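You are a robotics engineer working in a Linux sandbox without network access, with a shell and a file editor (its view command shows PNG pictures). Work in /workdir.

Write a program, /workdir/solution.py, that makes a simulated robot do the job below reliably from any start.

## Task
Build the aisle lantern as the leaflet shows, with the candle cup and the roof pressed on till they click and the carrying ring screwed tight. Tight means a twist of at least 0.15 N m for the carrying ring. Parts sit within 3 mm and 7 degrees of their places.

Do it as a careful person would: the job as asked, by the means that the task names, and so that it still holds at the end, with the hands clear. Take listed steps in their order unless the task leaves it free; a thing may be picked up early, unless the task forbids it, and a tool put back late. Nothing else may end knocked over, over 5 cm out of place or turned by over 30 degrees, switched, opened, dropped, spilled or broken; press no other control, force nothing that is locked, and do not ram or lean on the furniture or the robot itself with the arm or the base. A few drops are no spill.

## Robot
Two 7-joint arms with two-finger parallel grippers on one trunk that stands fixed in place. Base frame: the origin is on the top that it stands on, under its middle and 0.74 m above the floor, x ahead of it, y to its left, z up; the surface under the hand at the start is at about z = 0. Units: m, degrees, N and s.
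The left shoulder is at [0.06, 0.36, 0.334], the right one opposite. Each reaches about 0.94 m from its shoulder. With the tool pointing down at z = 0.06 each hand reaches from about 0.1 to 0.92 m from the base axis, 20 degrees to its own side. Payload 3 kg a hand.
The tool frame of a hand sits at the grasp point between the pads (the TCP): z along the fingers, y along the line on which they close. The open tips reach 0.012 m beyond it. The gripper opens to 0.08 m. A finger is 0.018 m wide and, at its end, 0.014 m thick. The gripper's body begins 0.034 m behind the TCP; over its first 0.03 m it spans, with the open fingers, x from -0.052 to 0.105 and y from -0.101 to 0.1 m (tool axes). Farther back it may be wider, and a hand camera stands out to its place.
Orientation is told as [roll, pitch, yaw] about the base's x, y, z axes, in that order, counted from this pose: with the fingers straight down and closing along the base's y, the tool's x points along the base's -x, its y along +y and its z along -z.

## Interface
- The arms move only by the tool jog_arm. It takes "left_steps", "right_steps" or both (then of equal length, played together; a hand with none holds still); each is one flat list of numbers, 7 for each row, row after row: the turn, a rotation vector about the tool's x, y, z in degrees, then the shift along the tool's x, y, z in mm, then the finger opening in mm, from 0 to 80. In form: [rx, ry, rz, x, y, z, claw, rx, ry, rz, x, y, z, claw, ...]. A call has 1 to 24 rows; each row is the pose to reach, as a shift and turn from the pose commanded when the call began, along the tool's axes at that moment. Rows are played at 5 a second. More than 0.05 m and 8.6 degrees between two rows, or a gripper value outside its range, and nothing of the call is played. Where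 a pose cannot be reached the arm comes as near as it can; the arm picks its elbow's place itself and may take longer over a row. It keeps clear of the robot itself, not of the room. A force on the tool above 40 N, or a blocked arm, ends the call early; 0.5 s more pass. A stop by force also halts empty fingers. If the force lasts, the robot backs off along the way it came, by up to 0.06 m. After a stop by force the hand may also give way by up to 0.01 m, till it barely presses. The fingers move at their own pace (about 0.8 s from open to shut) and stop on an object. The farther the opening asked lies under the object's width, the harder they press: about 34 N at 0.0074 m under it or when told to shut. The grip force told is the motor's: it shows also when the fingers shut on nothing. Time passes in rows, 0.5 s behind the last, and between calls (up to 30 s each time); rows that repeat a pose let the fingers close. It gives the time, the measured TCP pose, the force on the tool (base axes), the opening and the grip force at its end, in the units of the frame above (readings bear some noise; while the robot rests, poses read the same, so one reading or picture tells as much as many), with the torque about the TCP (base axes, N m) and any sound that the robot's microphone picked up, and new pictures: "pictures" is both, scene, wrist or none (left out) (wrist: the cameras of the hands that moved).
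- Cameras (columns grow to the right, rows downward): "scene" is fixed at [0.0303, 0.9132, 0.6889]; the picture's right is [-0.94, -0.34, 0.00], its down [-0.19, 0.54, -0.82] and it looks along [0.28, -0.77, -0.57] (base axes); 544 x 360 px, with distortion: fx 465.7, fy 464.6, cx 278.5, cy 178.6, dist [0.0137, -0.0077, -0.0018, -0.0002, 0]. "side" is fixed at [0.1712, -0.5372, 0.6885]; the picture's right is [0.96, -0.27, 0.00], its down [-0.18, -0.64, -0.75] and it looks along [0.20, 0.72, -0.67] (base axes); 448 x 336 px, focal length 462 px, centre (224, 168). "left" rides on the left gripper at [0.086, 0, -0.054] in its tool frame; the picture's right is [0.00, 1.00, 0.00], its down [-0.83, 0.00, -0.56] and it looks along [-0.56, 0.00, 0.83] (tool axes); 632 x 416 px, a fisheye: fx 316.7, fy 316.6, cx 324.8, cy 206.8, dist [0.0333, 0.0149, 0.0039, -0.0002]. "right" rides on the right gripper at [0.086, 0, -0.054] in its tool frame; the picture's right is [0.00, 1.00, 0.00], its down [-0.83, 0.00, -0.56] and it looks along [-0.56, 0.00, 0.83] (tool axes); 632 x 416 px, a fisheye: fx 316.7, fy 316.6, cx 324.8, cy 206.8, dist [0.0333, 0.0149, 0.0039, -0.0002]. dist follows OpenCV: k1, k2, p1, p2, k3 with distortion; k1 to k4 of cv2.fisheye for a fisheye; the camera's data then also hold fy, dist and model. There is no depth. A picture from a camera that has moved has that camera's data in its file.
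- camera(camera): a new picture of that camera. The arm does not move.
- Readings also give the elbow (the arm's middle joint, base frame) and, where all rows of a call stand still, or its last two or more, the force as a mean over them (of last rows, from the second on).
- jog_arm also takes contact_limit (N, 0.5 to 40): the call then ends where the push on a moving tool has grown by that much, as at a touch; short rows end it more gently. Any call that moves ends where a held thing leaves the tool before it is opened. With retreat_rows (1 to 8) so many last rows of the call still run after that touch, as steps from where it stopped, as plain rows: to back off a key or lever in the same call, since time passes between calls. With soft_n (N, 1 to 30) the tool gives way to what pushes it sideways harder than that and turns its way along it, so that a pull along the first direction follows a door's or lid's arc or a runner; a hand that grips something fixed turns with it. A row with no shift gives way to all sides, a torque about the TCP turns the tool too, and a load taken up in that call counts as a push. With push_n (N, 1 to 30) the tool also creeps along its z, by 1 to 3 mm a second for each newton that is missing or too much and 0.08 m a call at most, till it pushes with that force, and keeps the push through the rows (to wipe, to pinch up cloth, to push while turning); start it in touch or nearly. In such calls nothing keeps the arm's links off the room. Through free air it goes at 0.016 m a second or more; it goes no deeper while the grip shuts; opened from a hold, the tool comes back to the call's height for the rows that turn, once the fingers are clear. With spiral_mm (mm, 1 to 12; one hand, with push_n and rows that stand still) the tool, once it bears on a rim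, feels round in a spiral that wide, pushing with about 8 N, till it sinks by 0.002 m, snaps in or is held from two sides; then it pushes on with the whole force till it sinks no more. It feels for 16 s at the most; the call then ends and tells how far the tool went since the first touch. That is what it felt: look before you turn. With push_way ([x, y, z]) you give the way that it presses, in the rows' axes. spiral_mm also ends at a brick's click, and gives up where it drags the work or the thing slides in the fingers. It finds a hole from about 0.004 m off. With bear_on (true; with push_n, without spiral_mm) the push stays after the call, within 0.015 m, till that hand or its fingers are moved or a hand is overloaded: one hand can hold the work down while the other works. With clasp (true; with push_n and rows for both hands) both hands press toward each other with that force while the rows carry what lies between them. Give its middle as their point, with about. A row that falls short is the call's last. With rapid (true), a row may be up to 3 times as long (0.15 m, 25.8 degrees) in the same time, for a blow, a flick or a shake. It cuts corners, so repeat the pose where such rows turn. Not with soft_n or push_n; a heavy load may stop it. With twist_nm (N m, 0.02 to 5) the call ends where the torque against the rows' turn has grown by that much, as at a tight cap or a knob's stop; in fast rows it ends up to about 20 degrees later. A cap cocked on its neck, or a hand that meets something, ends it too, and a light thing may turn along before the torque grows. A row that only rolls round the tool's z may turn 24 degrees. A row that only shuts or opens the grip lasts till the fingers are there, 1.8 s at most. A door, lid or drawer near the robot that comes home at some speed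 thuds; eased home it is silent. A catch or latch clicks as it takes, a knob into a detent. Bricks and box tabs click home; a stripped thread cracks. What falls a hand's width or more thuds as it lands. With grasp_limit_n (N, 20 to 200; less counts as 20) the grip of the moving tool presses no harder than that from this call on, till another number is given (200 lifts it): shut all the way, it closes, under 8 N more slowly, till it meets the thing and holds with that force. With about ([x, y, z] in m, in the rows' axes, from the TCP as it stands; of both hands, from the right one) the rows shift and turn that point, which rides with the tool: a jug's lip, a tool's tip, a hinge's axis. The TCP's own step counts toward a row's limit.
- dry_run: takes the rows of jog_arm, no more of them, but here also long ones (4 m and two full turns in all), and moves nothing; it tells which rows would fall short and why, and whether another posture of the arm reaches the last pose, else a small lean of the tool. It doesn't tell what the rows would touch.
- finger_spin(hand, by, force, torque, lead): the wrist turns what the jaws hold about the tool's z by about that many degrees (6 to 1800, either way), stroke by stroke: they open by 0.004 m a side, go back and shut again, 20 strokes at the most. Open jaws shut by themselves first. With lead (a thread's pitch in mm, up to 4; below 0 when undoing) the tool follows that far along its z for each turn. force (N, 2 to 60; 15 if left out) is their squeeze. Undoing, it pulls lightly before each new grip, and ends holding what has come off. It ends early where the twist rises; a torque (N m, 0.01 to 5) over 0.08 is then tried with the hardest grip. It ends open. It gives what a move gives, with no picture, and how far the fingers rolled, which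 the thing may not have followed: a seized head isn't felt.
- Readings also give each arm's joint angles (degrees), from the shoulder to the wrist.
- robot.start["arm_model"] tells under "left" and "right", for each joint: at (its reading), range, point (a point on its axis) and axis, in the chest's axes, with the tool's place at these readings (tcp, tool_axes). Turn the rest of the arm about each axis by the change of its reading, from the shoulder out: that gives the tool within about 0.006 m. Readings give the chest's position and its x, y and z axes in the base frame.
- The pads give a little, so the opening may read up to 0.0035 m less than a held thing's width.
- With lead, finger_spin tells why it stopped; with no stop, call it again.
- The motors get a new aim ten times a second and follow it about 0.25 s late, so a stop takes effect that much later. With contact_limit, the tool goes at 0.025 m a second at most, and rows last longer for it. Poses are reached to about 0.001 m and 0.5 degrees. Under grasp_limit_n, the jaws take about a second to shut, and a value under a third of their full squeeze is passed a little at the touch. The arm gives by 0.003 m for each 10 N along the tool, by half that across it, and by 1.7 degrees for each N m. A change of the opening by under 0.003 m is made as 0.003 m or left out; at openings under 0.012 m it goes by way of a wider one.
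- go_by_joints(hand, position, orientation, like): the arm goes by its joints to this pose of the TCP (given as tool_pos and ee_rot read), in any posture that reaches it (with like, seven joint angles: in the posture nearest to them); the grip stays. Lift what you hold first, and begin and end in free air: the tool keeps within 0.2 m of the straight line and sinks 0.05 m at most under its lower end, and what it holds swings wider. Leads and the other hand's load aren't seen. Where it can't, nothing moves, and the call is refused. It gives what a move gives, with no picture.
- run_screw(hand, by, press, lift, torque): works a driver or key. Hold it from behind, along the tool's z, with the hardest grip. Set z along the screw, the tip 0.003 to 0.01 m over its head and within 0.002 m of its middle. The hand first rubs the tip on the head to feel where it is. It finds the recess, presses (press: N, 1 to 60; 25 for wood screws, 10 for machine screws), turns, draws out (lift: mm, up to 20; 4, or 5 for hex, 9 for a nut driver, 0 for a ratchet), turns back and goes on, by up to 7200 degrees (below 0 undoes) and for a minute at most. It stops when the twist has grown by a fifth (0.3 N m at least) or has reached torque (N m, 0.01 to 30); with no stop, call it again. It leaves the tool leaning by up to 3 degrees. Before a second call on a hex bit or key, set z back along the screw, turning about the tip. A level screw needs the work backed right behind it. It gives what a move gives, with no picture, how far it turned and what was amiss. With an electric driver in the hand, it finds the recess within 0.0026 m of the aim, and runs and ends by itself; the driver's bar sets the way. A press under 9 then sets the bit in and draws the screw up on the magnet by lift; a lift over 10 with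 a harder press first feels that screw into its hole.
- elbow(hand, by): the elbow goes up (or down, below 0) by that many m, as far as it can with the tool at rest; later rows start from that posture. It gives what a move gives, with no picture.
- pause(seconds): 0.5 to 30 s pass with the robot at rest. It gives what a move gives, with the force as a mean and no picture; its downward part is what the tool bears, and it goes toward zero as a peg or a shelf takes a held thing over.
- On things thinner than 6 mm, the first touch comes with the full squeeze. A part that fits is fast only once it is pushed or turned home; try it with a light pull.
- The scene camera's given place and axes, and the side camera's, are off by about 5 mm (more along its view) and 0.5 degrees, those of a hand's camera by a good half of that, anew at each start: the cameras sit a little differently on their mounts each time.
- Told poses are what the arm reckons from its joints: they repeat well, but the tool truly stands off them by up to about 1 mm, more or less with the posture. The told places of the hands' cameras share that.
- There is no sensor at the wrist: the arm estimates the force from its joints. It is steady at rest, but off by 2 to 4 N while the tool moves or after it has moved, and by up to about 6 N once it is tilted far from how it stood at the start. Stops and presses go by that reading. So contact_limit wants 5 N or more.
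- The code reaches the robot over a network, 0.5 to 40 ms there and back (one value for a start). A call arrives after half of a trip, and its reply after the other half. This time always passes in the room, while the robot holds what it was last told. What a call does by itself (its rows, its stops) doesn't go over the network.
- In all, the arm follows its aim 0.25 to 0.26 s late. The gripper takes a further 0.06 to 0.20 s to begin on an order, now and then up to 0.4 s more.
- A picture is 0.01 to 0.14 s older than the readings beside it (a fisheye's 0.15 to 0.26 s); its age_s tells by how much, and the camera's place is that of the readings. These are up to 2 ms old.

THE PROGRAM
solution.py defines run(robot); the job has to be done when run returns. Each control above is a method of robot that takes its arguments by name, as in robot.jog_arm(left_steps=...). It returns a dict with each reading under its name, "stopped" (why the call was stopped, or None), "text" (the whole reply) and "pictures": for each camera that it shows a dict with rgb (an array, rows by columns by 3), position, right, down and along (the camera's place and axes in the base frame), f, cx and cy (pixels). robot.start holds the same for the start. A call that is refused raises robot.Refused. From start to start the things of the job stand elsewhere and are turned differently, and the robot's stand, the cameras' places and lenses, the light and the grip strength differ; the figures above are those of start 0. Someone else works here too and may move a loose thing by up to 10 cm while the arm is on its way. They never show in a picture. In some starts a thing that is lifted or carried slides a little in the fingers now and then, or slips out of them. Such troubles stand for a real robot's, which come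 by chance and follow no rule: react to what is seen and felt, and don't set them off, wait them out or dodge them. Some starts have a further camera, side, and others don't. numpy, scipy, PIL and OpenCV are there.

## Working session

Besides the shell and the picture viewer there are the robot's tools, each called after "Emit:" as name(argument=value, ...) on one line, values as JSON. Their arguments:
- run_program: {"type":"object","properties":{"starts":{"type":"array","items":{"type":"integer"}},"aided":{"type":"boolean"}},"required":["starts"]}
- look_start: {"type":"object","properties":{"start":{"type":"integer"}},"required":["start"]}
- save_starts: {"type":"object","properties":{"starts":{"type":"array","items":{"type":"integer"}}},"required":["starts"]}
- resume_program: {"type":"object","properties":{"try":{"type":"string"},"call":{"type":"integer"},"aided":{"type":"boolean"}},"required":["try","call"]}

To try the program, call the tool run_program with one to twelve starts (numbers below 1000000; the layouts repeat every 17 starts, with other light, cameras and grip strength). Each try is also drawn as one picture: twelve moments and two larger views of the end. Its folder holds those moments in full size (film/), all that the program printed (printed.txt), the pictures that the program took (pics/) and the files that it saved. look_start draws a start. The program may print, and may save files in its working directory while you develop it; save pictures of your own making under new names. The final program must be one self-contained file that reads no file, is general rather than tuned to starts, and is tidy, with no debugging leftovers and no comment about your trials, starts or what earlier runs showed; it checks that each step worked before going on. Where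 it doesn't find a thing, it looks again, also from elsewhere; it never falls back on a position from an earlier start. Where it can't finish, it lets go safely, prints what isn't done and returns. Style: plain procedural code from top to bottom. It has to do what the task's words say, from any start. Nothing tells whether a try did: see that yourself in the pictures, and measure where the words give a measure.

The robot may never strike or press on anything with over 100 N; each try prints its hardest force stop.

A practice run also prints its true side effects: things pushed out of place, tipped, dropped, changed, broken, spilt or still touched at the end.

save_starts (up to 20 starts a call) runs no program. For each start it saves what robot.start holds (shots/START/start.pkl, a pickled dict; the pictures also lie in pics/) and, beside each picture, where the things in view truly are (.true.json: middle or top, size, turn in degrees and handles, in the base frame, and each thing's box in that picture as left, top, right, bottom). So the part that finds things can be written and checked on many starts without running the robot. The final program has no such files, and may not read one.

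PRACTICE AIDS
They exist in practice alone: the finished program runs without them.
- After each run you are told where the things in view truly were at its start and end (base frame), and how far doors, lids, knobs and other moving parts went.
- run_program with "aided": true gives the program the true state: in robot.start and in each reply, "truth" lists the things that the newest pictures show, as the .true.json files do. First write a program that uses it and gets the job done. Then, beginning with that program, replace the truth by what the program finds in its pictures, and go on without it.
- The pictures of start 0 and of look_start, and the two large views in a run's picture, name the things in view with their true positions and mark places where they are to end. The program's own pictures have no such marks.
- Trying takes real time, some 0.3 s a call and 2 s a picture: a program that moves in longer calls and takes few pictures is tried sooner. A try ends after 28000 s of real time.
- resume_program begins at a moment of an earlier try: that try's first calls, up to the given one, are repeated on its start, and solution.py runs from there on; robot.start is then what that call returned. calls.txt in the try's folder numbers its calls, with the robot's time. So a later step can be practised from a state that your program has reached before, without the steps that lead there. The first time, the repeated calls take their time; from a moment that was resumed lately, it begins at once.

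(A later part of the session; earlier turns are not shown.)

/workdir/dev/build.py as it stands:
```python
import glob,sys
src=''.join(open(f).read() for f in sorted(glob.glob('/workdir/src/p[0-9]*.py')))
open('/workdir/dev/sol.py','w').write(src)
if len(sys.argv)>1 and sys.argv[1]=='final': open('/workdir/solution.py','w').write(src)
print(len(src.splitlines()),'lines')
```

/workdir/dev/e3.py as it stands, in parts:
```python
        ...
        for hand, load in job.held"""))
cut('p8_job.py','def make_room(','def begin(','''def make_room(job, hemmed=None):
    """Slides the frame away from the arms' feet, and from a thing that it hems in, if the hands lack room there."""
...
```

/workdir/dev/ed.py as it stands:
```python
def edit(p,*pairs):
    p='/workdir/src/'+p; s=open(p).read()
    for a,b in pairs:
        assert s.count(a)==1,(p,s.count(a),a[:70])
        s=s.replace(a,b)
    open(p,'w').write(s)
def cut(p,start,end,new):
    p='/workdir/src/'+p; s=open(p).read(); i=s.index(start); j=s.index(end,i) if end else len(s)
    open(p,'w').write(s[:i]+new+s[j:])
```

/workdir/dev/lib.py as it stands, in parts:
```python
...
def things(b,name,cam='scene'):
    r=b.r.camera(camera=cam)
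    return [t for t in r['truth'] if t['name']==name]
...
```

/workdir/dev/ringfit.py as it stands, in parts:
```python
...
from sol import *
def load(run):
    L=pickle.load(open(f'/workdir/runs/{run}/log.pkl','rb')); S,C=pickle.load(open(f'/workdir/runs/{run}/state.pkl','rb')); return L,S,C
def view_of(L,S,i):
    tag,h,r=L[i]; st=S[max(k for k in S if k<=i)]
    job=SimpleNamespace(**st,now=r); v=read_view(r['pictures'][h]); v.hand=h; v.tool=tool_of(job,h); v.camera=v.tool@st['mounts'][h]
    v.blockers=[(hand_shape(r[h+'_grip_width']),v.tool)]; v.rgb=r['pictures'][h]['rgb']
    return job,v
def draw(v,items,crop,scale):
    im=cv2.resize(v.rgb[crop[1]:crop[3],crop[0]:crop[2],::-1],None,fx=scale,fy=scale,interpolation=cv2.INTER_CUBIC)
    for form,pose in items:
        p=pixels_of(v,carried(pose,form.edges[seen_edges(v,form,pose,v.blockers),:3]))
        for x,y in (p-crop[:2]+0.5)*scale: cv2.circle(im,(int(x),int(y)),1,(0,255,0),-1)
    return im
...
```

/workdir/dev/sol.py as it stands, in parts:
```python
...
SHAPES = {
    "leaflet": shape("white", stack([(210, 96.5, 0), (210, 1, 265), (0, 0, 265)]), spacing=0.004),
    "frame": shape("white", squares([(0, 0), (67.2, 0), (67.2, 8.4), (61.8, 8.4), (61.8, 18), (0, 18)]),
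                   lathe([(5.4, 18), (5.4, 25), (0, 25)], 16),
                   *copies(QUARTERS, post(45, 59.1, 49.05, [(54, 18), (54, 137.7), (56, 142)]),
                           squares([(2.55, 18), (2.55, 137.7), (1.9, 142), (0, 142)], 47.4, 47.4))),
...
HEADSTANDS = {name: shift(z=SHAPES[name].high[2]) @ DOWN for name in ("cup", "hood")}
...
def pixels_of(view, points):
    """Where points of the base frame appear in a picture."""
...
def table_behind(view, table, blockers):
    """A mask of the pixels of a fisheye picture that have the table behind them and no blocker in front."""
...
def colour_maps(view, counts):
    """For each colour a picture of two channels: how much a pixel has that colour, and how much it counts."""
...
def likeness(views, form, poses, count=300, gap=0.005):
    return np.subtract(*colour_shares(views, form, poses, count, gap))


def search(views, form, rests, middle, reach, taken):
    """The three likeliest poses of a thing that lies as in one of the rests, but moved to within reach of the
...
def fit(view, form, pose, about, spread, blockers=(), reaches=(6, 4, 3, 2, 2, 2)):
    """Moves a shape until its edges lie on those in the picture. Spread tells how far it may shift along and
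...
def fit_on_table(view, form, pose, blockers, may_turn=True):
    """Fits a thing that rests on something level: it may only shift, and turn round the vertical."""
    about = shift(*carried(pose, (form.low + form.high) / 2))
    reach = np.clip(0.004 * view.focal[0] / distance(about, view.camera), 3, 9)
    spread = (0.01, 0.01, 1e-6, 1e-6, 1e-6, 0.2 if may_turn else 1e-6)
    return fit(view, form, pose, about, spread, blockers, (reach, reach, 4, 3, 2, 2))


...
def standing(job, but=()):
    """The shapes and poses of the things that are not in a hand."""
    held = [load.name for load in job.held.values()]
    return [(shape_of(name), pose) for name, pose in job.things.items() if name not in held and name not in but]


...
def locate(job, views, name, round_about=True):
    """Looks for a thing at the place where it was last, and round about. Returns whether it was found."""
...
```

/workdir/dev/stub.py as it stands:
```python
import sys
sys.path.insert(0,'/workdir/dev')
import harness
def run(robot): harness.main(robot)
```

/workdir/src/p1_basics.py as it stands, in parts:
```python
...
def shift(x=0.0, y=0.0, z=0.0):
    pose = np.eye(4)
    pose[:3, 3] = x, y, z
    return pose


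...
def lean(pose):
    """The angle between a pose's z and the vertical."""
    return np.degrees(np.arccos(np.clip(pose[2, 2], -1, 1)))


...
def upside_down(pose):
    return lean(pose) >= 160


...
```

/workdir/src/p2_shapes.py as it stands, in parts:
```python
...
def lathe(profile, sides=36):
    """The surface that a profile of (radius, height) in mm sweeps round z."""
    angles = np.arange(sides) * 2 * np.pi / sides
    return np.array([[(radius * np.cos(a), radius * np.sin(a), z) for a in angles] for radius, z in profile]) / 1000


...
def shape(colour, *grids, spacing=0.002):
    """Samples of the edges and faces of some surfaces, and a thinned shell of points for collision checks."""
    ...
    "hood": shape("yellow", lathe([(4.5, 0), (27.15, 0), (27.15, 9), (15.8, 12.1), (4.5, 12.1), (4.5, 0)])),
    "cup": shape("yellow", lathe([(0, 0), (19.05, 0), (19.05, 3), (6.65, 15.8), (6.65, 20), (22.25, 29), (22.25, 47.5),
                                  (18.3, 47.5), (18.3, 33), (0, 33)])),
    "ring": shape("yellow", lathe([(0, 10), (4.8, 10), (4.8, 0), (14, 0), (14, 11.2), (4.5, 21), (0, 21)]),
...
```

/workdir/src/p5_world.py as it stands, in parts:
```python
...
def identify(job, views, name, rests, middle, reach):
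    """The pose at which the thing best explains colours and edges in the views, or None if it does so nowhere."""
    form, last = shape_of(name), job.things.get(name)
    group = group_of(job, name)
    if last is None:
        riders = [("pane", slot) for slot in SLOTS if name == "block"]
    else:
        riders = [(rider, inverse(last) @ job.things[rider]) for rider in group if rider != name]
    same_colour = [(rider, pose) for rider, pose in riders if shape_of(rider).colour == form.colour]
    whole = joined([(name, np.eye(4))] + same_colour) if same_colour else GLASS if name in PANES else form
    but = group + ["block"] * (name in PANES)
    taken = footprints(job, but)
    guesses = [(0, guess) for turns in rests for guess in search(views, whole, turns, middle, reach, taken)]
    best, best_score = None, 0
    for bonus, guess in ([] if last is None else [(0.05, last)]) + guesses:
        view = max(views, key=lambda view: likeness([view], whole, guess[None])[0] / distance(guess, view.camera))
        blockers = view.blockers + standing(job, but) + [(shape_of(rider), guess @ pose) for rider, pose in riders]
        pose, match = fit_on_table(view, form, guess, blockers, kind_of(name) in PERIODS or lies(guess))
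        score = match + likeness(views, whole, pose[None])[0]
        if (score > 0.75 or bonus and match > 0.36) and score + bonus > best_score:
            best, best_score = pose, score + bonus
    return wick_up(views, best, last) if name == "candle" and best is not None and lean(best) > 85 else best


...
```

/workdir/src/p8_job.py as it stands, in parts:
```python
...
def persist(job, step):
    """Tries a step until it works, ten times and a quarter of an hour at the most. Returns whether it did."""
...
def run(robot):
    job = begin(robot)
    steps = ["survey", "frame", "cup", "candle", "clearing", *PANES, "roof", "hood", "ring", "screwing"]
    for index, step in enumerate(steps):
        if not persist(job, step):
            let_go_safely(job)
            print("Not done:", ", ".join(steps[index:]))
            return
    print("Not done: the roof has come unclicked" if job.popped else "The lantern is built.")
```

```bash
cd /workdir; for d in runs/039_*; do echo "== $d"; grep -v "look . frame" $d/trace.txt | cut -c1-150 | tr '\n' ';' | sed 's/  */ /g'; echo; done
```

```text
== runs/039_start1
 #8 look r cup moved 0.3 ; #9 look r cup moved 0.5 ;take cup right cost 0.1 lean 0 -> True 0.0439 t 83.7;handed over;put down;FLIPPED cup;found again cup;FOUND cup 180; #17 look l cup moved 0.8 ; #18 look l cup moved 0.2 ;take cup left cost 0.7 lean 0 -> True 0.0442 t 179.6; ring seen [-0. -0. -0.002 -0.001 -0.001 0.023]; ring seen [-0. 0.001 -0. -0.008 0.002 -0.016];handed over; lower True 0.002 False; [128 t229 cup] ['heard: snap']; pushed 22 True [-5.8, -6.8, 21.9];CUP True; #24 look l hood moved 3.9 ; #25 look l hood moved 0.4 ;take hood left cost 0.2 lean 0 -> True 0.053 t 254.6;handed over;put down;FLIPPED hood;found again hood;FOUND hood 180; #33 look l hood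 moved 1.1 ; #34 look l hood moved 74.5 ;take hood left cost 0.1 lean 0 -> False 0.0722 t 337.6; #35 look l hood moved 0.2 ; #36 look l hood moved 0.1 ;take hood left cost 0.9 lean 18 -> True 0.0526 t 354.9; ring seen [ 0. -0. -0.001 0.005 0.003 0.053]; ring seen [-0. -0.001 0. -0.009 0.002 -0.028];handed over;put down; #41 look r hood moved 0.5 ;HOOD 0.0;END calls 230 pics 42 sim 403.5 real 598 cpu 46;
== runs/039_start2
 #8 look l cup moved 1.6 ; #9 look l cup moved 0.4 ;take cup left cost 0.1 lean 0 -> True 0.0435 t 84.2;handed over;put down;FLIPPED cup;found again cup;FOUND cup 180; #17 look l cup moved 0.7 ; #18 look l cup moved 0.2 ;take cup left cost 0.1 lean 0 -> True 0.0432 t 166.0; ring seen [-0. 0. -0.001 0.01 -0.001 0.003]; ring seen [-0. -0. 0. 0. 0.002 0.023];handed over; lower True 0.0018 False; [123 t216 cup] ['heard: snap']; pushed 22 True [-3.7, -6.0, 22.1];CUP True; #24 look l hood moved 4.6 ; #25 look l hood moved 0.3 ;take hood left cost 1.4 lean 30 -> True 0.0528 t 243.9; [posture off] right [ -7. -1. 13. 119. 90. 112. -27.] [ 19. -0. -19. 0. -0. -0. 0.];handed over;put down;FLIPPED hood;found again hood;FOUND hood 0; #33 look l hood moved 55.5 ;take hood left cost 0.2 lean 0 -> False 0.0719 t 315.3; #34 look l hood moved 0.0 ; #35 look l hood moved 0.1 ;take hood left cost 0.1 lean 0 -> True 0.0528 t 329.1; ring seen [-0.001 0. -0.001 -0.002 -0.001 -0.032]; ring seen [-0. -0. 0.001 -0.004 0.004 -0.022];handed over;put down; #40 look r hood moved 1.4 ;HOOD 0.0;END calls 221 pics 41 sim 375.8 real 610 cpu 39;
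== runs/039_start3
 #8 look r cup moved 1.6 ; #9 look r cup moved 0.4 ;take cup right cost 1.6 lean 18 -> True 0.044 t 88.4;put down; #12 look l cup moved 0.2 ; #13 look l cup moved 0.1 ;take cup left cost 0.1 lean 0 -> True 0.0449 t 126.9;handed over;put down;FLIPPED cup;found again cup;FOUND cup 180; #21 look r cup moved 0.4 ; #22 look r cup moved 0.5 ;take cup right cost 0.1 lean 0 -> True 0.0441 t 220.1; ring seen [-0. 0.001 -0.001 0. -0.001 -0.032]; ring seen [-0. -0. -0. -0.004 0.003 0.006];handed over; lower True 0.0015 False; [151 t270 cup] ['heard: snap']; pushed 22 True [-4.9, 7.2, 22.8];CUP True; #28 look l hood moved 1.6 ; #29 look l hood moved 81.5 ;take hood left cost 0.0 lean 0 -> False 0.0717 t 289.8; #30 look l hood moved 0.4 ; #31 look l hood moved 0.1 ;take hood left cost 1.5 lean 15 -> True 0.0524 t 310.6;handed over;put down;FLIPPED hood;found again hood;FOUND hood 0; #39 look l hood moved 55.6 ;take hood left cost 0.3 lean 0 -> False 0.0718 t 387.2; #40 look l hood moved 0.1 ; #41 look l hood moved 0.1 ;take hood left cost 0.3 lean 0 -> True 0.0531 t 400.6; ring seen [-0. -0. -0.001 0.009 -0.005 -0.05 ]; ring seen [-0. 0. 0. -0.008 0.002 -0.061];handed over;put down; #46 look r hood moved 0.3 ;HOOD 0.0;END calls 257 pics 47 sim 447.7 real 648 cpu 53;
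== runs/039_start5
 #8 look l cup moved 2.0 ; #9 look l cup moved 0.5 ;take cup left cost 5.0 lean 62 -> True 0.0445 t 91.3;put down; #12 look l cup moved 0.4 ; #13 look l cup moved 0.3 ;take cup left cost 0.1 lean 0 -> True 0.0449 t 131.6;handed over;put down;FLIPPED cup;found again cup;FOUND cup 180; #21 look l cup moved 0.7 ; #22 look l cup moved 0.2 ;take cup left cost 0.1 lean 0 -> True 0.0444 t 215.7; ring seen [ 0.002 0. -0.001 0. -0.026 -0.009]; ring seen [-0. 0.001 0. -0.001 -0.007 -0.037];handed over; lower True 0.0016 False; [144 t266 cup] ['heard: snap']; pushed 22 True [-5.6, -6.3, 20.9];CUP True; #28 look r hood moved 1.4 ; #29 look r hood moved 0.7 ;take hood right cost 0.4 lean 0 -> True 0.052 t 286.6;handed over;put down;FLIPPED hood;found again hood;FOUND hood 0; [posture off] right [ 68. -2. 0. 152. 0. 30. 38.] [-15. -0. 15. -0. 1. -0. -1.]; #37 look r hood moved 55.5 ;take hood right cost 0.1 lean 0 -> False 0.0717 t 361.9; [posture off] right [ 68. -2. 0. 152. 0. 30. 38.] [-15. -0. 15. -0. 1. 0. -1.]; #38 look r hood moved 0.3 ; #39 look r hood moved 0.5 ;take hood right cost 0.0 lean 0 -> True 0.0517 t 376.0; ring seen [-0. 0. -0.001 0.014 0.006 0.047]; ring seen [-0. 0. 0. -0.006 -0.01 0.056];handed over;put down; #44 look l hood moved 0.5 ;HOOD 0.0;END calls 240 pics 45 sim 423.4 real 658 cpu 48;
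== runs/039_start6
take frame right cost 0.1 lean 0 -> True 0.0139 t 76.3;slid frame; #11 look r cup moved 2.2 ; #12 look r cup moved 0.4 ;take cup right cost 0.2 lean 0 -> True 0.0445 t 104.3;handed over;put down;FLIPPED cup; [posture off] right [ 33. -3. -0. 123. -0. 60. 90.] [-11. -0. 10. 0. 1. -0. -1.];found again cup;FOUND cup 180; #20 look l cup moved 0.3 ; #21 look l cup moved 0.4 ;take cup left cost 0.1 lean 0 -> True 0.0439 t 195.4; ring seen [ 0. -0. -0.001 0.003 0.003 0.051]; ring seen [-0. -0. 0. 0.004 0.004 0.067];handed over; lower True 0.0017 False; [138 t247 cup] ['heard: snap']; pushed 22 True [-2.3, -6.5, 19.8];CUP True; #27 look r hood moved 1.4 ; #28 look r hood moved 0.5 ;take hood right cost 1.0 lean 15 -> True 0.053 t 270.8;handed over; [175 t308 put hood] ['heard: thud', 'stopped in row 2 (left hand): the held thing left the tool; the commanded pose is now the '];flip failed the hood slipped out of the fingers;END calls 176 pics 32 sim 309.9 real 475 cpu 34;
== runs/039_start7
 #8 look r cup moved 0.7 ; #9 look r cup moved 0.4 ;take cup right cost 0.0 lean 0 -> True 0.0449 t 75.6;handed over;put down;FLIPPED cup;found again cup;FOUND cup 180; #17 look r cup moved 0.9 ; #18 look r cup moved 0.4 ;take cup right cost 0.1 lean 0 -> True 0.0437 t 162.8; ring seen [-0. -0. -0.001 -0.007 0.002 0.002]; ring seen [ 0. -0.001 -0. 0.002 -0.002 0.013];handed over; lower True 0.0014 False; [119 t210 cup] ['heard: snap']; pushed 22 True [-6.3, 1.4, 20.5];CUP True; #24 look l hood moved 0.8 ; #25 look l hood moved 0.2 ;take hood left cost 0.1 lean 0 -> True 0.0518 t 231.3;handed over;put down;FLIPPED hood;found again hood;FOUND hood 0; #33 look l hood moved 55.8 ;take hood left cost 0.1 lean 0 -> False 0.0718 t 302.1; #34 look l hood moved 0.1 ; #35 look l hood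 moved 0.1 ;take hood left cost 0.0 lean 0 -> True 0.0516 t 314.8; ring seen [-0.001 0. -0.001 0. 0.008 -0.01 ]; ring seen [ 0. -0.001 -0. -0.01 -0.015 -0.002];handed over; [posture off] right [ 68. 1. 1. 148. 1. 31. -127.] [-15. 0. 15. 0. -1. -0. 1.];put down; #40 look r hood moved 0.4 ;HOOD 0.0;END calls 215 pics 41 sim 361.4 real 584 cpu 35;
```

```bash
cd /workdir/dev; export OMP_NUM_THREADS=1; cat > t_tmp.py <<'E'
from ringfit import *
import glob
def scores(job,v,name,xy):
    out=[]
    for rest in (np.eye(4),HEADSTANDS[name]):
        form=SHAPES[name]; g=search([v],form,[rest],xy,0.02,np.array([[9,9.]]))[0]
        pose,m=fit_on_table(v,form,g,v.blockers+standing(job,[name]),False); out.append(m+likeness([v],form,pose[None])[0])
    return out
res={}
for d in sorted(glob.glob('/workdir/runs/03[459]_*')):
    run=d.split('/')[-1]; L,S,C=load(run)
    for i,(tag,h,r) in enumerate(L):
        if tag in('take hood','take cup') and run!='035_start116':
            name=tag[5:]; job,v=view_of(L,S,i); job.now=r
            v.maps=colour_maps(v,table_behind(v,job.table,v.blockers))
            nxt=S[min([k for k in S if k>i],default=i)]['things'][name]
            s=scores(job,v,name,nxt[:2,3]); inv=upside_down(nxt)
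            res.setdefault((name,inv,'near' if v.camera[2,3]<0.16 else 'far'),[]).append(s[0]-s[1])
for k,v in sorted(res.items()): print(k,len(v),np.round(np.sort(v)[[0,1,2,len(v)//2,-3,-2,-1]],2))
E
python3 t_tmp.py
```

```text
('cup', np.False_, 'far') 46 [-0.12 -0.1  -0.09  0.28  0.38  0.42  0.5 ]
('cup', np.False_, 'near') 38 [0.06 0.27 0.29 0.38 0.6  0.91 1.16]
('cup', np.True_, 'far') 6 [-0.43 -0.4  -0.37 -0.34 -0.34 -0.31 -0.3 ]
('cup', np.True_, 'near') 6 [-0.36 -0.32 -0.32 -0.3  -0.3  -0.3   0.14]
('hood', np.False_, 'far') 30 [0.12 0.12 0.14 0.25 0.34 0.37 0.44]
('hood', np.False_, 'near') 30 [0.44 0.46 0.47 0.51 0.54 0.55 0.56]
('hood', np.True_, 'far') 10 [-0.25 -0.22 -0.19 -0.16 -0.15 -0.15 -0.11]
('hood', np.True_, 'near') 6 [-0.49 -0.47 -0.43 -0.41 -0.41 -0.35 -0.35]
```

```bash
cd /workdir/dev; export OMP_NUM_THREADS=1; cat > t_tmp.py <<'E'
from ringfit import *
import glob
ims=[]
for d in sorted(glob.glob('/workdir/runs/03[459]_*')):
    run=d.split('/')[-1]; L,S,C=load(run)
    for i,(tag,h,r) in enumerate(L):
        if tag in('take cup',) and run!='035_start116':
            name=tag[5:]; job,v=view_of(L,S,i); job.now=r; job.dropped={name}
            v.maps=colour_maps(v,table_behind(v,job.table,v.blockers))
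            nxt=S[min([k for k in S if k>i],default=i)]['things'][name]
            job.things[name]=nxt
            locate(job,[v],name); a=job.things[name]
            job.things[name]=nxt@HEADSTANDS[name]; locate(job,[v],name); b=job.things[name]
            if abs(lean(a)-lean(nxt))>5 or abs(lean(b)-lean(nxt))>5:
                print(run,i,round(lean(nxt)),round(lean(a)),round(lean(b)),round(v.camera[2,3],2))
                c=pixels_of(v,nxt[:3,3]+[0,0,0.02]).astype(int); c=np.clip(c,[90,80],[632-90,416-80]); crop=np.r_[c-[90,80],c+[90,80]]
                ims.append(np.vstack([draw(v,[(SHAPES['cup'],p)],crop,2) for p in (a,b)]))
if ims: cv2.imwrite('/workdir/view/s.png',np.hstack(ims[:4]))
E
python3 t_tmp.py
```

```text
Traceback (most recent call last):
  File "/workdir/dev/t_tmp.py", line 12, in <module>
    locate(job,[v],name); a=job.things[name]
    ~~~~~~^^^^^^^^^^^^^^
  File "/workdir/dev/sol.py", line 1096, in locate
    pose = identify(job, views, name, rests if round_about else [], middle, 0.12)
  File "/workdir/dev/sol.py", line 1060, in identify
    taken = footprints(job, but)
  File "/workdir/dev/sol.py", line 962, in footprints
    feet = [grid_of(arm.points[0, :2], 0.05, 0.02) for arm in job.arms.values()] + [grid_of(np.zeros(2), 0.03, 0.02)]
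                                                              ^^^^^^^^
AttributeError: 'types.SimpleNamespace' object has no attribute 'arms'
```

```bash
cd /workdir/dev; export OMP_NUM_THREADS=1; sed -i "s|^    job=SimpleNamespace(\*\*st,now=r); v=read_view|    job=SimpleNamespace(**st,now=r,arms=ARMS); v=read_view|; s|^def load(run):|_st=pickle.load(open('/workdir/shots/0/start.pkl','rb')); ARMS={h:read_arm(_st,h) for h in HANDS}\ndef load(run):|" ringfit.py; python3 t_tmp.py
```

```text
034_start101 21 0 0 180 0.23
034_start104 8 0 0 180 0.23
034_start106 12 0 0 180 0.17
034_start107 8 0 0 180 0.28
034_start107 12 0 180 180 0.24
035_start111 8 0 0 180 0.2
035_start113 14 0 0 180 0.23
035_start118 12 0 0 180 0.14
035_start118 15 0 0 180 0.23
035_start118 17 0 0 180 0.23
039_start2 8 0 0 180 0.23
039_start2 18 180 180 0 0.13
```

View /workdir/view/s.png

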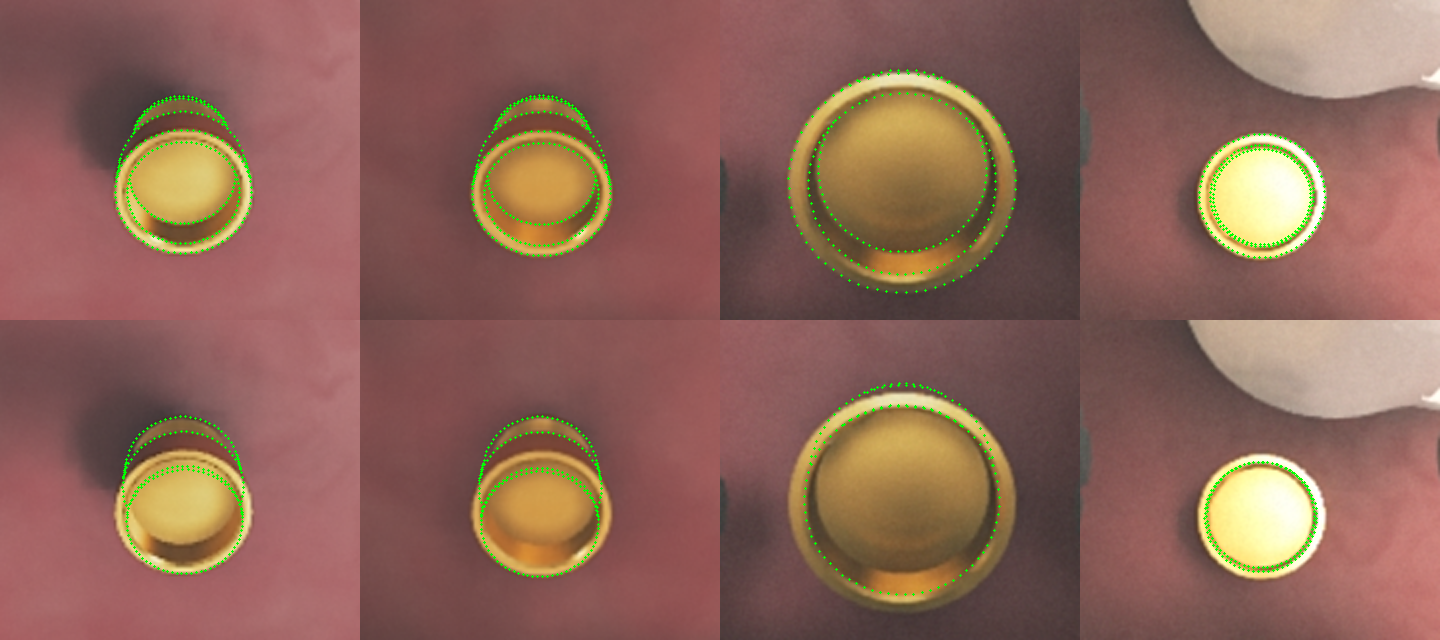

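```bash
cd /workdir/dev; export OMP_NUM_THREADS=1; cat > t_tmp.py <<'E'
from ringfit import *
L,S,C=load('035_start116'); ims=[]
form=shape("yellow", lathe([(0, 7), (6.4,7),(6.4,0), (19.05, 0), (19.05, 3), (10, 8), (10, 20), (22.25, 29), (22.25, 47.5), (18.3, 47.5), (18.3, 33), (0, 33)]))
for i in (33,35,38):
    job,v=view_of(L,S,i)
    pose,m=fit_on_table(v,form,shift(0.5815,0.2385)@HEADSTANDS['cup'],v.blockers,False); print(m,pose[:3,3],fit_on_table(v,SHAPES['cup'],pose,v.blockers,False)[1])
    c=pixels_of(v,pose[:3,3]-[0,0,0.028]).astype(int); crop=np.r_[c-[70,85],c+[70,85]]
    ims.append(np.vstack([draw(v,[],crop,3),draw(v,[(form,pose)],crop,3)]))
cv2.imwrite('/workdir/view/s.png',np.hstack(ims))
E
python3 t_tmp.py
```

```text
0.6389532559709717 [0.58249081 0.23832778 0.0475    ] 0.6923217660341938
0.5918835372960825 [0.58260802 0.23810242 0.0475    ] 0.6420553508161114
0.5973391335985104 [0.58291258 0.23835544 0.0475    ] 0.6502576067069158
```

View /workdir/view/s.png

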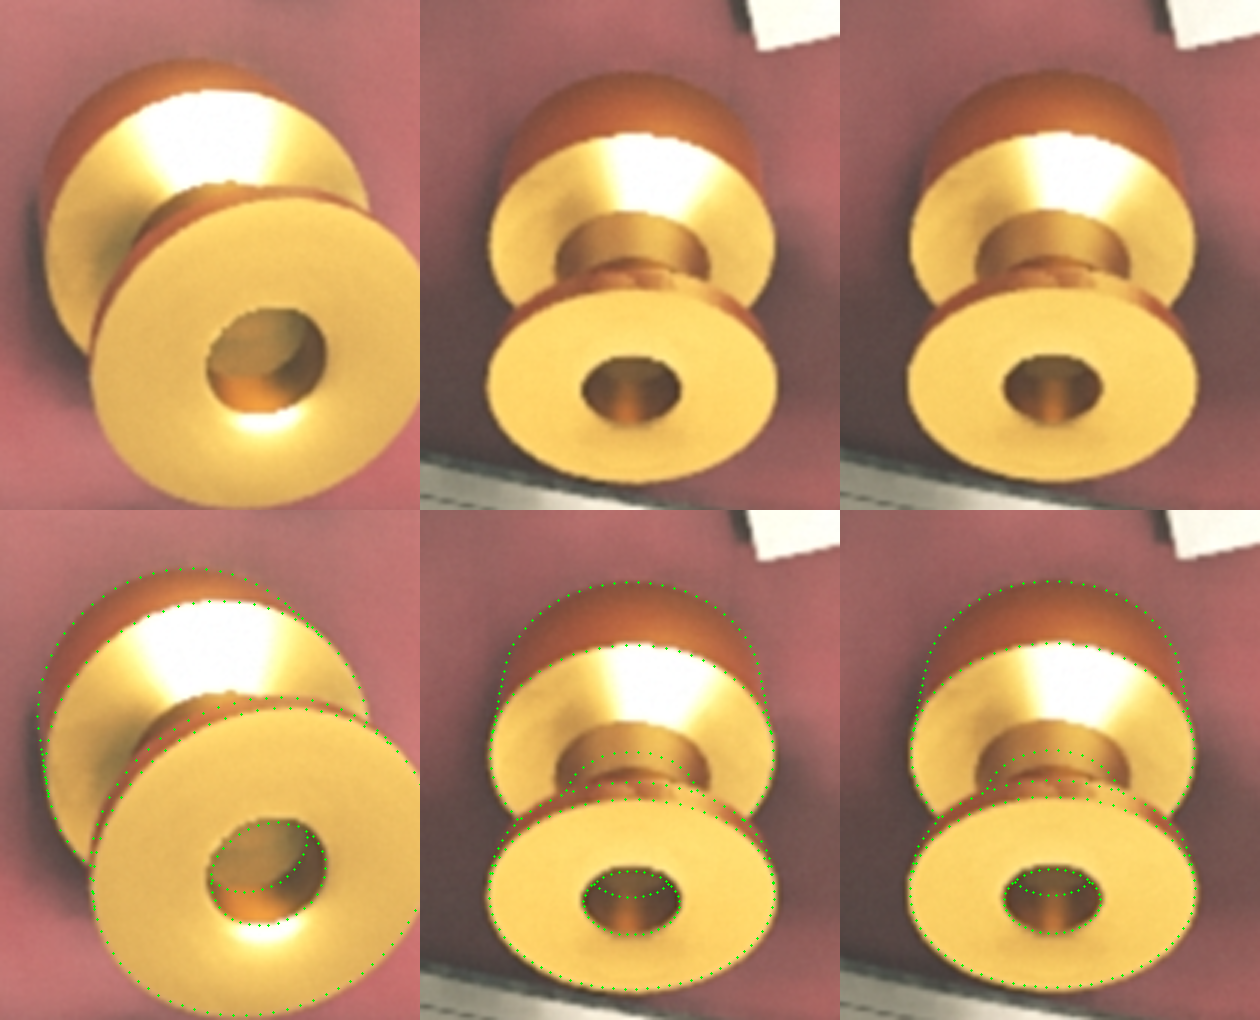

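```bash
cd /workdir/dev; export OMP_NUM_THREADS=1; cat > t_tmp.py <<'E'
from ringfit import *
import glob
V=[]
L,S,C=load('035_start116')
for i in (33,35,38): V.append((view_of(L,S,i)[1],shift(0.5826,0.2383)@HEADSTANDS['cup']))
for run in [d.split('/')[-1] for d in sorted(glob.glob('/workdir/runs/039_*'))]:
    L,S,C=load(run)
    for i,(tag,h,r) in enumerate(L):
        if tag=='take cup':
            job,v=view_of(L,S,i); V.append((v,S[min(k for k in S if k>i)]['things']['cup']))
V=[(v,p) for v,p in V if v.camera[2,3]<0.16 or upside_down(p)]
def make(p): return shape("yellow", lathe([(0,p[1]),(p[0],p[1]),(p[0],0),(p[2],0),(p[2],p[3]),(6.65,p[8]),(6.65,p[5]),(p[4],p[5]),(p[4],p[6]),(22.25,p[7]),(22.25,47.5),(18.3,47.5),(18.3,33),(0,33)]))
def score(f): return np.array([fit(v,f,p,p,(0.003,0.003,1e-6,1e-6,1e-6,1e-6),v.blockers,(3,2,2))[1] for v,p in V])
inv=np.array([upside_down(p) for v,p in V])
s=score(SHAPES['cup']); print(len(V),s[inv].mean(),s[~inv].mean())
p=np.array([6.7,8,19.2,3.5,11.8,20,25,29,12.]); best=score(make(p)).mean()
for step in (1,0.5,0.25):
    for k in range(9):
        for sgn in (1,-1):
            while True:
                q=p.copy(); q[k]+=sgn*step; t=score(make(q)).mean()
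                if t<=best+0.001: break
                p,best=q,t
    s=score(make(p)); print(p,s[inv].mean(),s[~inv].mean(),flush=True)
E
timeout 550 python3 t_tmp.py
```

```text
22 0.665284558310799 0.5605735524393561
[ 6.7  9.  19.2  3.5 11.8 21.  25.  29.  12. ] 0.6731983210522 0.5548095860976127
[ 6.7  9.  19.2  3.5 11.8 21.  25.5 29.  12. ] 0.6759320587311121 0.5548095860976127
[ 6.7  9.  19.2  3.5 11.8 21.  25.5 29.  12. ] 0.6759320587311121 0.5548095860976127
```

```bash
cd /workdir/dev; export OMP_NUM_THREADS=1; cat > e_tmp.py <<'E'
from ed import *
edit('p2_shapes.py',('''lathe([(0, 0), (19.05, 0), (19.05, 3), (6.65, 15.8), (6.65, 20), (22.25, 29), (22.25, 47.5),
                                  (18.3, 47.5), (18.3, 33), (0, 33)])),''','''lathe([(0, 9), (6.7, 9), (6.7, 0), (19.1, 0), (19.1, 3.3), (6.7, 12), (6.7, 21), (11.8, 21),
                                  (11.8, 25.5), (22.25, 29), (22.25, 47.5), (18.3, 47.5), (18.3, 33), (0, 33)])),'''))
edit('p5_world.py',('''    best, best_score = None, 0
''','''    guesses += [(0, shift(*middle) @ turns[0]) for turns in rests if name in job.dropped and len(turns) == 1]
    best, best_score = None, 0
'''))
E
python3 e_tmp.py; python3 build.py; cat > t_tmp.py <<'E'
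from ringfit import *
import glob
ims=[];n=0
for d in sorted(glob.glob('/workdir/runs/03[459]_*')):
    run=d.split('/')[-1]; L,S,C=load(run)
    for i,(tag,h,r) in enumerate(L):
        if tag in('take cup',) and (run!='035_start116' or i<40):
            name=tag[5:]; job,v=view_of(L,S,i); job.now=r; job.dropped={name}
            v.maps=colour_maps(v,table_behind(v,job.table,v.blockers))
            nxt=S[min([k for k in S if k>i],default=i)]['things'][name]
            if run=='035_start116' and i>10: nxt=(shift(0.5826,0.2383) if i>32 else shift(0.594,0.185))@HEADSTANDS['cup']
            job.things[name]=nxt
            locate(job,[v],name); a=job.things[name]
            job.things[name]=nxt@HEADSTANDS[name]; locate(job,[v],name); b=job.things[name]; n+=1
            if abs(lean(a)-lean(nxt))>5 or abs(lean(b)-lean(nxt))>5:
                print(run,i,round(lean(nxt)),round(lean(a)),round(lean(b)),round(v.camera[2,3],2))
print(n)
E
timeout 550 python3 t_tmp.py
```

```text
2112 lines
112
```

```bash
cd /workdir; grep "left the tool" runs/*/trace.txt | sed 's/runs\///; s/\/trace.txt: *//; s/: the held.*//; s/stopped in //' | tr -d "[]'" | tr '\n' ';'; echo; grep -c "slipped" runs/*/printed.txt runs/*/trace.txt | grep -v ":0" | tr '\n' ' '
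```

```text
023_start7117 t202 pane 2 row 7 (left hand);024_start19241 t411 hood row 5 (left hand);024_start20187 t327 pane 4 row 4 (left hand);024_start23244 t433 put roof heard: thud, row 1 (left hand);024_start23286 t501 roof heard: thud, row 9 (right hand);024_start23421 t748 put ring heard: thud, stopped (left hand);024_start23480 t863  row 5 (left hand);024_start2698 t178 candle row 6 (right hand);024_start2772 t122 cup row 4 (right hand);024_start27280 t485 roof row 9 (left hand);024_start33245 t432 put roof heard: thud, row 2 (left hand);024_start33392 t687  row 5 (right hand);025_start3590 t172 pane 3 row 4 (left hand);025_start4140 t86 pane 1 row 4 (right hand);025_start4666 t131 pane 2 row 4 (left hand);026_start52460 t901 pane 2 row 4 (left hand);027_start84336 t604  row 8 (right hand);030_start13216 t361  row 2 (right hand);031_start13132 t232 pane 4 row 4 (right hand);031_start392 t163 pane 3 row 4 (left hand);032_start21105 t181 pane 3 row 5 (right hand);032_start2666 t121 pane 2 row 4 (left hand);032_start26151 t267 pane 4 row 4 (right hand);034_start100165 t293 pane 3 row 4 (right hand);034_start101380 t715  row 4 (right hand);034_start105127 t243 pane 1 row 4 (left hand);034_start106199 t374 pane 4 row 4 (right hand);034_start109143 t255 pane 3 row 4 (right hand);035_start111160 t290 pane 3 row 4 (left hand);035_start113149 t255 pane 2 row 4 (right hand);035_start113246 t417 roof row 5 (right hand);035_start113279 t475 roof row 8 (right hand);035_start11641 t83 cup row 8 (right hand);035_start117182 t329 pane 4 row 4 (right hand);035_start120143 t257 pane 3 row 4 (left hand);035_start120195 t344 pane 4 row 5 (right hand);035_start120221 t386 pane 4 row 4 (right hand);035_start121214 t379 roof row 5 (left hand);039_start6175 t308 put hood heard: thud, row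 2 (left hand);
runs/028_start88/printed.txt:1 runs/028_start92/printed.txt:1 runs/028_start94/printed.txt:2 runs/023_start7/trace.txt:2 runs/024_start19/trace.txt:1 runs/024_start20/trace.txt:1 runs/024_start23/trace.txt:4 runs/024_start26/trace.txt:1 runs/024_start27/trace.txt:2 runs/024_start31/trace.txt:1 runs/024_start33/trace.txt:2 runs/025_start35/trace.txt:2 runs/025_start41/trace.txt:2 runs/025_start46/trace.txt:2 runs/027_start84/trace.txt:1 runs/030_start13/trace.txt:2 runs/031_start13/trace.txt:1 runs/031_start3/trace.txt:1 runs/032_start21/trace.txt:1 runs/032_start26/trace.txt:2 runs/034_start100/trace.txt:1 runs/034_start101/trace.txt:1 runs/034_start105/trace.txt:1 runs/034_start106/trace.txt:1 runs/034_start109/trace.txt:1 runs/035_start111/trace.txt:1 runs/035_start113/trace.txt:3 runs/035_start116/trace.txt:1 runs/035_start117/trace.txt:1 runs/035_start120/trace.txt:3 runs/035_start121/trace.txt:1 runs/039_start6/trace.txt:1 
```

```bash
cd /workdir/dev; export OMP_NUM_THREADS=1; cat > e_tmp.py <<'E'
from ed import *
edit('p8_job.py',('''        if not persist(job, step):
''','''        if not persist(job, step) and step not in ("frame", "clearing"):  # These two only make room.
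'''))
E
python3 e_tmp.py; python3 build.py; cat kin.sh; rm -f /tmp/snap*.pkl; timeout 570 bash kin.sh "range(17)" 2>&1 | tail -40 | cut -c1-220; cp stub.py ../solution.py
```

```text
2112 lines
#!/bin/bash
cd /workdir/dev; export OMP_NUM_THREADS=1
python3 kin.py "list($1)[0::2]" > /tmp/a.txt 2>&1 & python3 kin.py "list($1)[1::2]" > /tmp/b.txt 2>&1; wait; cat /tmp/a.txt /tmp/b.txt | sort -n -s
0  fr:r-0.1/-0 cu:r0.5/-0 ca:r1.9/-0 pa:r0.9/-0 pa:r0.9/-0 pa:r0.9/-0 pa:r1.5/15 ro:l1.2/15 > ro:r0.1/-0 ho:r0.2/-0 ri:l2.4/-18 > ri:r0.1/-0 (52s)
1  cu:r0.5/-0 ca:r0.6/-0 pa:r0.9/-0 pa:r0.9/-0 pa:l1.0/-0 pa:l0.2/-0 ro:r0.8/-0 ho:l0.5/-0 ri:l1.5/15 > ri:r0.1/-0 (37s)
2  cu:r0.5/-0 ca:r1.5/-0 fr:l0.1/-0 pa:l0.9/-0 pa:l0.9/-0 pa:l0.9/-0 pa:l0.2/-0 ro:r0.3/-0 ho:l1.7/30 ri:r2.3/-18 > ri:r0.1/-0 (47s)
3  cu:r1.6/-18 > cu:l0.6/-0 ca:l0.8/-0 pa:l0.9/-0 pa:l0.9/-0 pa:l0.9/-0 pa:l0.5/-0 ro:l0.6/-0 ho:l0.3/-0 ri:r3.1/42 > ri:r0.1/-0 (27s)
4  fr:l-0.1/-0 cu:r3.2/42 > cu:r0.6/-0 ca:r1.2/-0 pa:r0.9/-0 pa:r0.9/-0 pa:r0.9/-0 pa:r0.2/-0 ro:r0.0/-0 ho:l0.3/-0 ri:l2.6/-18 > ri:l0.1/-0 (70s)
5  cu:l4.2/62 > cu:r0.6/-0 ca:r3.2/-18 > ca:r0.8/-0 pa:r0.9/-0 pa:r0.9/-0 pa:r0.9/-0 pa:r0.2/-0 ro:l0.8/15 > ro:r0.1/-0 ho:r1.1/15 ri:l0.5/-0 (52s)
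6  fr:r0.2/-0 cu:r0.7/-0 ca:l2.5/52 > ca:r0.7/-0 pa:r0.9/-0 pa:r1.0/-0 pa:r1.7/15 pa:l3.0/30 ro:l0.6/15 > ro:r0.8/-0 ho:r1.2/15 ri:l2.2/30 > ri:l0.0/-0 (51s)
7  cu:r0.5/-0 ca:l1.2/-0 pa:l0.9/-0 pa:l0.9/-0 pa:r1.0/-0 pa:r0.2/-0 ro:r0.5/-0 ho:r0.3/-0 ri:r0.3/-0 (15s)
8  cu:r1.1/-0 ca:r0.7/-0 pa:r0.9/-0 pa:r0.9/-0 pa:r0.9/-0 pa:r0.3/-0 ro:r0.0/-0 ho:l0.4/-0 ri:r1.1/-18 > ri:r0.1/-0 (15s)
9  cu:r1.8/-18 > cu:r0.5/-0 ca:r1.0/-0 pa:r0.9/-0 pa:r0.9/-0 pa:r1.0/-0 pa:l0.3/-0 ro:l1.7/30 > ro:r0.1/-0 ho:r0.3/-0 ri:r0.3/-0 (24s)
10  fr:r-0.2/-0 cu:r0.5/-0 ca:r1.2/15 > ca:r0.7/-0 pa:r0.9/-0 pa:r0.9/-0 pa:r1.1/-0 pa:r0.6/-0 ro:l0.2/-0 > ro:r0.7/-0 ho:r0.8/15 ri:l2.4/15 > ri:l0.1/-0 (44s)
11  fr:r-0.2/-0 cu:r0.6/-0 ca:r0.6/-0 pa:r0.9/-0 pa:r0.9/-0 pa:r0.9/-0 pa:r0.2/-0 ro:r0.1/-0 ho:r0.3/-0 ri:l3.1/-30 > ri:l0.1/-0 (52s)
12  cu:r1.6/-18 > cu:r0.5/-0 ca:r1.0/-0 pa:r0.9/-0 pa:r0.9/-0 pa:l1.0/-0 pa:r1.1/15 ro:r0.1/-0 ho:l1.4/-0 ri:r1.0/15 > ri:r0.0/-0 (42s)
13  fr:r-0.1/-0 cu:r0.6/-0 ca:l0.9/15 > ca:r0.7/-0 pa:r0.9/-0 pa:r0.9/-0 pa:r0.9/-0 pa:r0.9/15 ro:l1.9/42 > ro:r0.1/-0 ho:r1.0/15 ri:l0.3/-0 (17s)
14  cu:r1.0/-0 ca:r0.7/-0 pa:r0.9/-0 pa:r0.9/-0 pa:l1.1/-0 pa:l2.0/15 ro:l0.4/-0 ho:r0.4/-0 ri:r2.7/-18 > ri:r0.1/-0 (37s)
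15  cu:r0.7/-0 ca:r1.7/-18 > ca:r0.7/-0 pa:r0.9/-0 pa:r0.9/-0 pa:r0.9/-0 pa:r0.5/-0 ro:l1.6/30 > ro:r0.1/-0 ho:r0.6/-0 ri:r0.3/-0 (26s)
16  fr:r-0.2/-0 cu:r1.2/15 > cu:r0.5/-0 ca:r0.7/-0 pa:r1.0/-0 pa:r1.9/-0 pa:l2.3/15 pa:l2.0/15 ro:l0.2/-0 > ro:r0.1/-0 ho:r0.6/-0 ri:l3.1/30 > ri:r0.1/-0 (56s)
```

```bash
cd /workdir; cat solution.py; ls runs | tail -3; wc -l dev/sol.py
```

```text
import sys
sys.path.insert(0,'/workdir/dev')
import harness
def run(robot): harness.main(robot)
039_start5
039_start6
039_start7
2112 dev/sol.py
```

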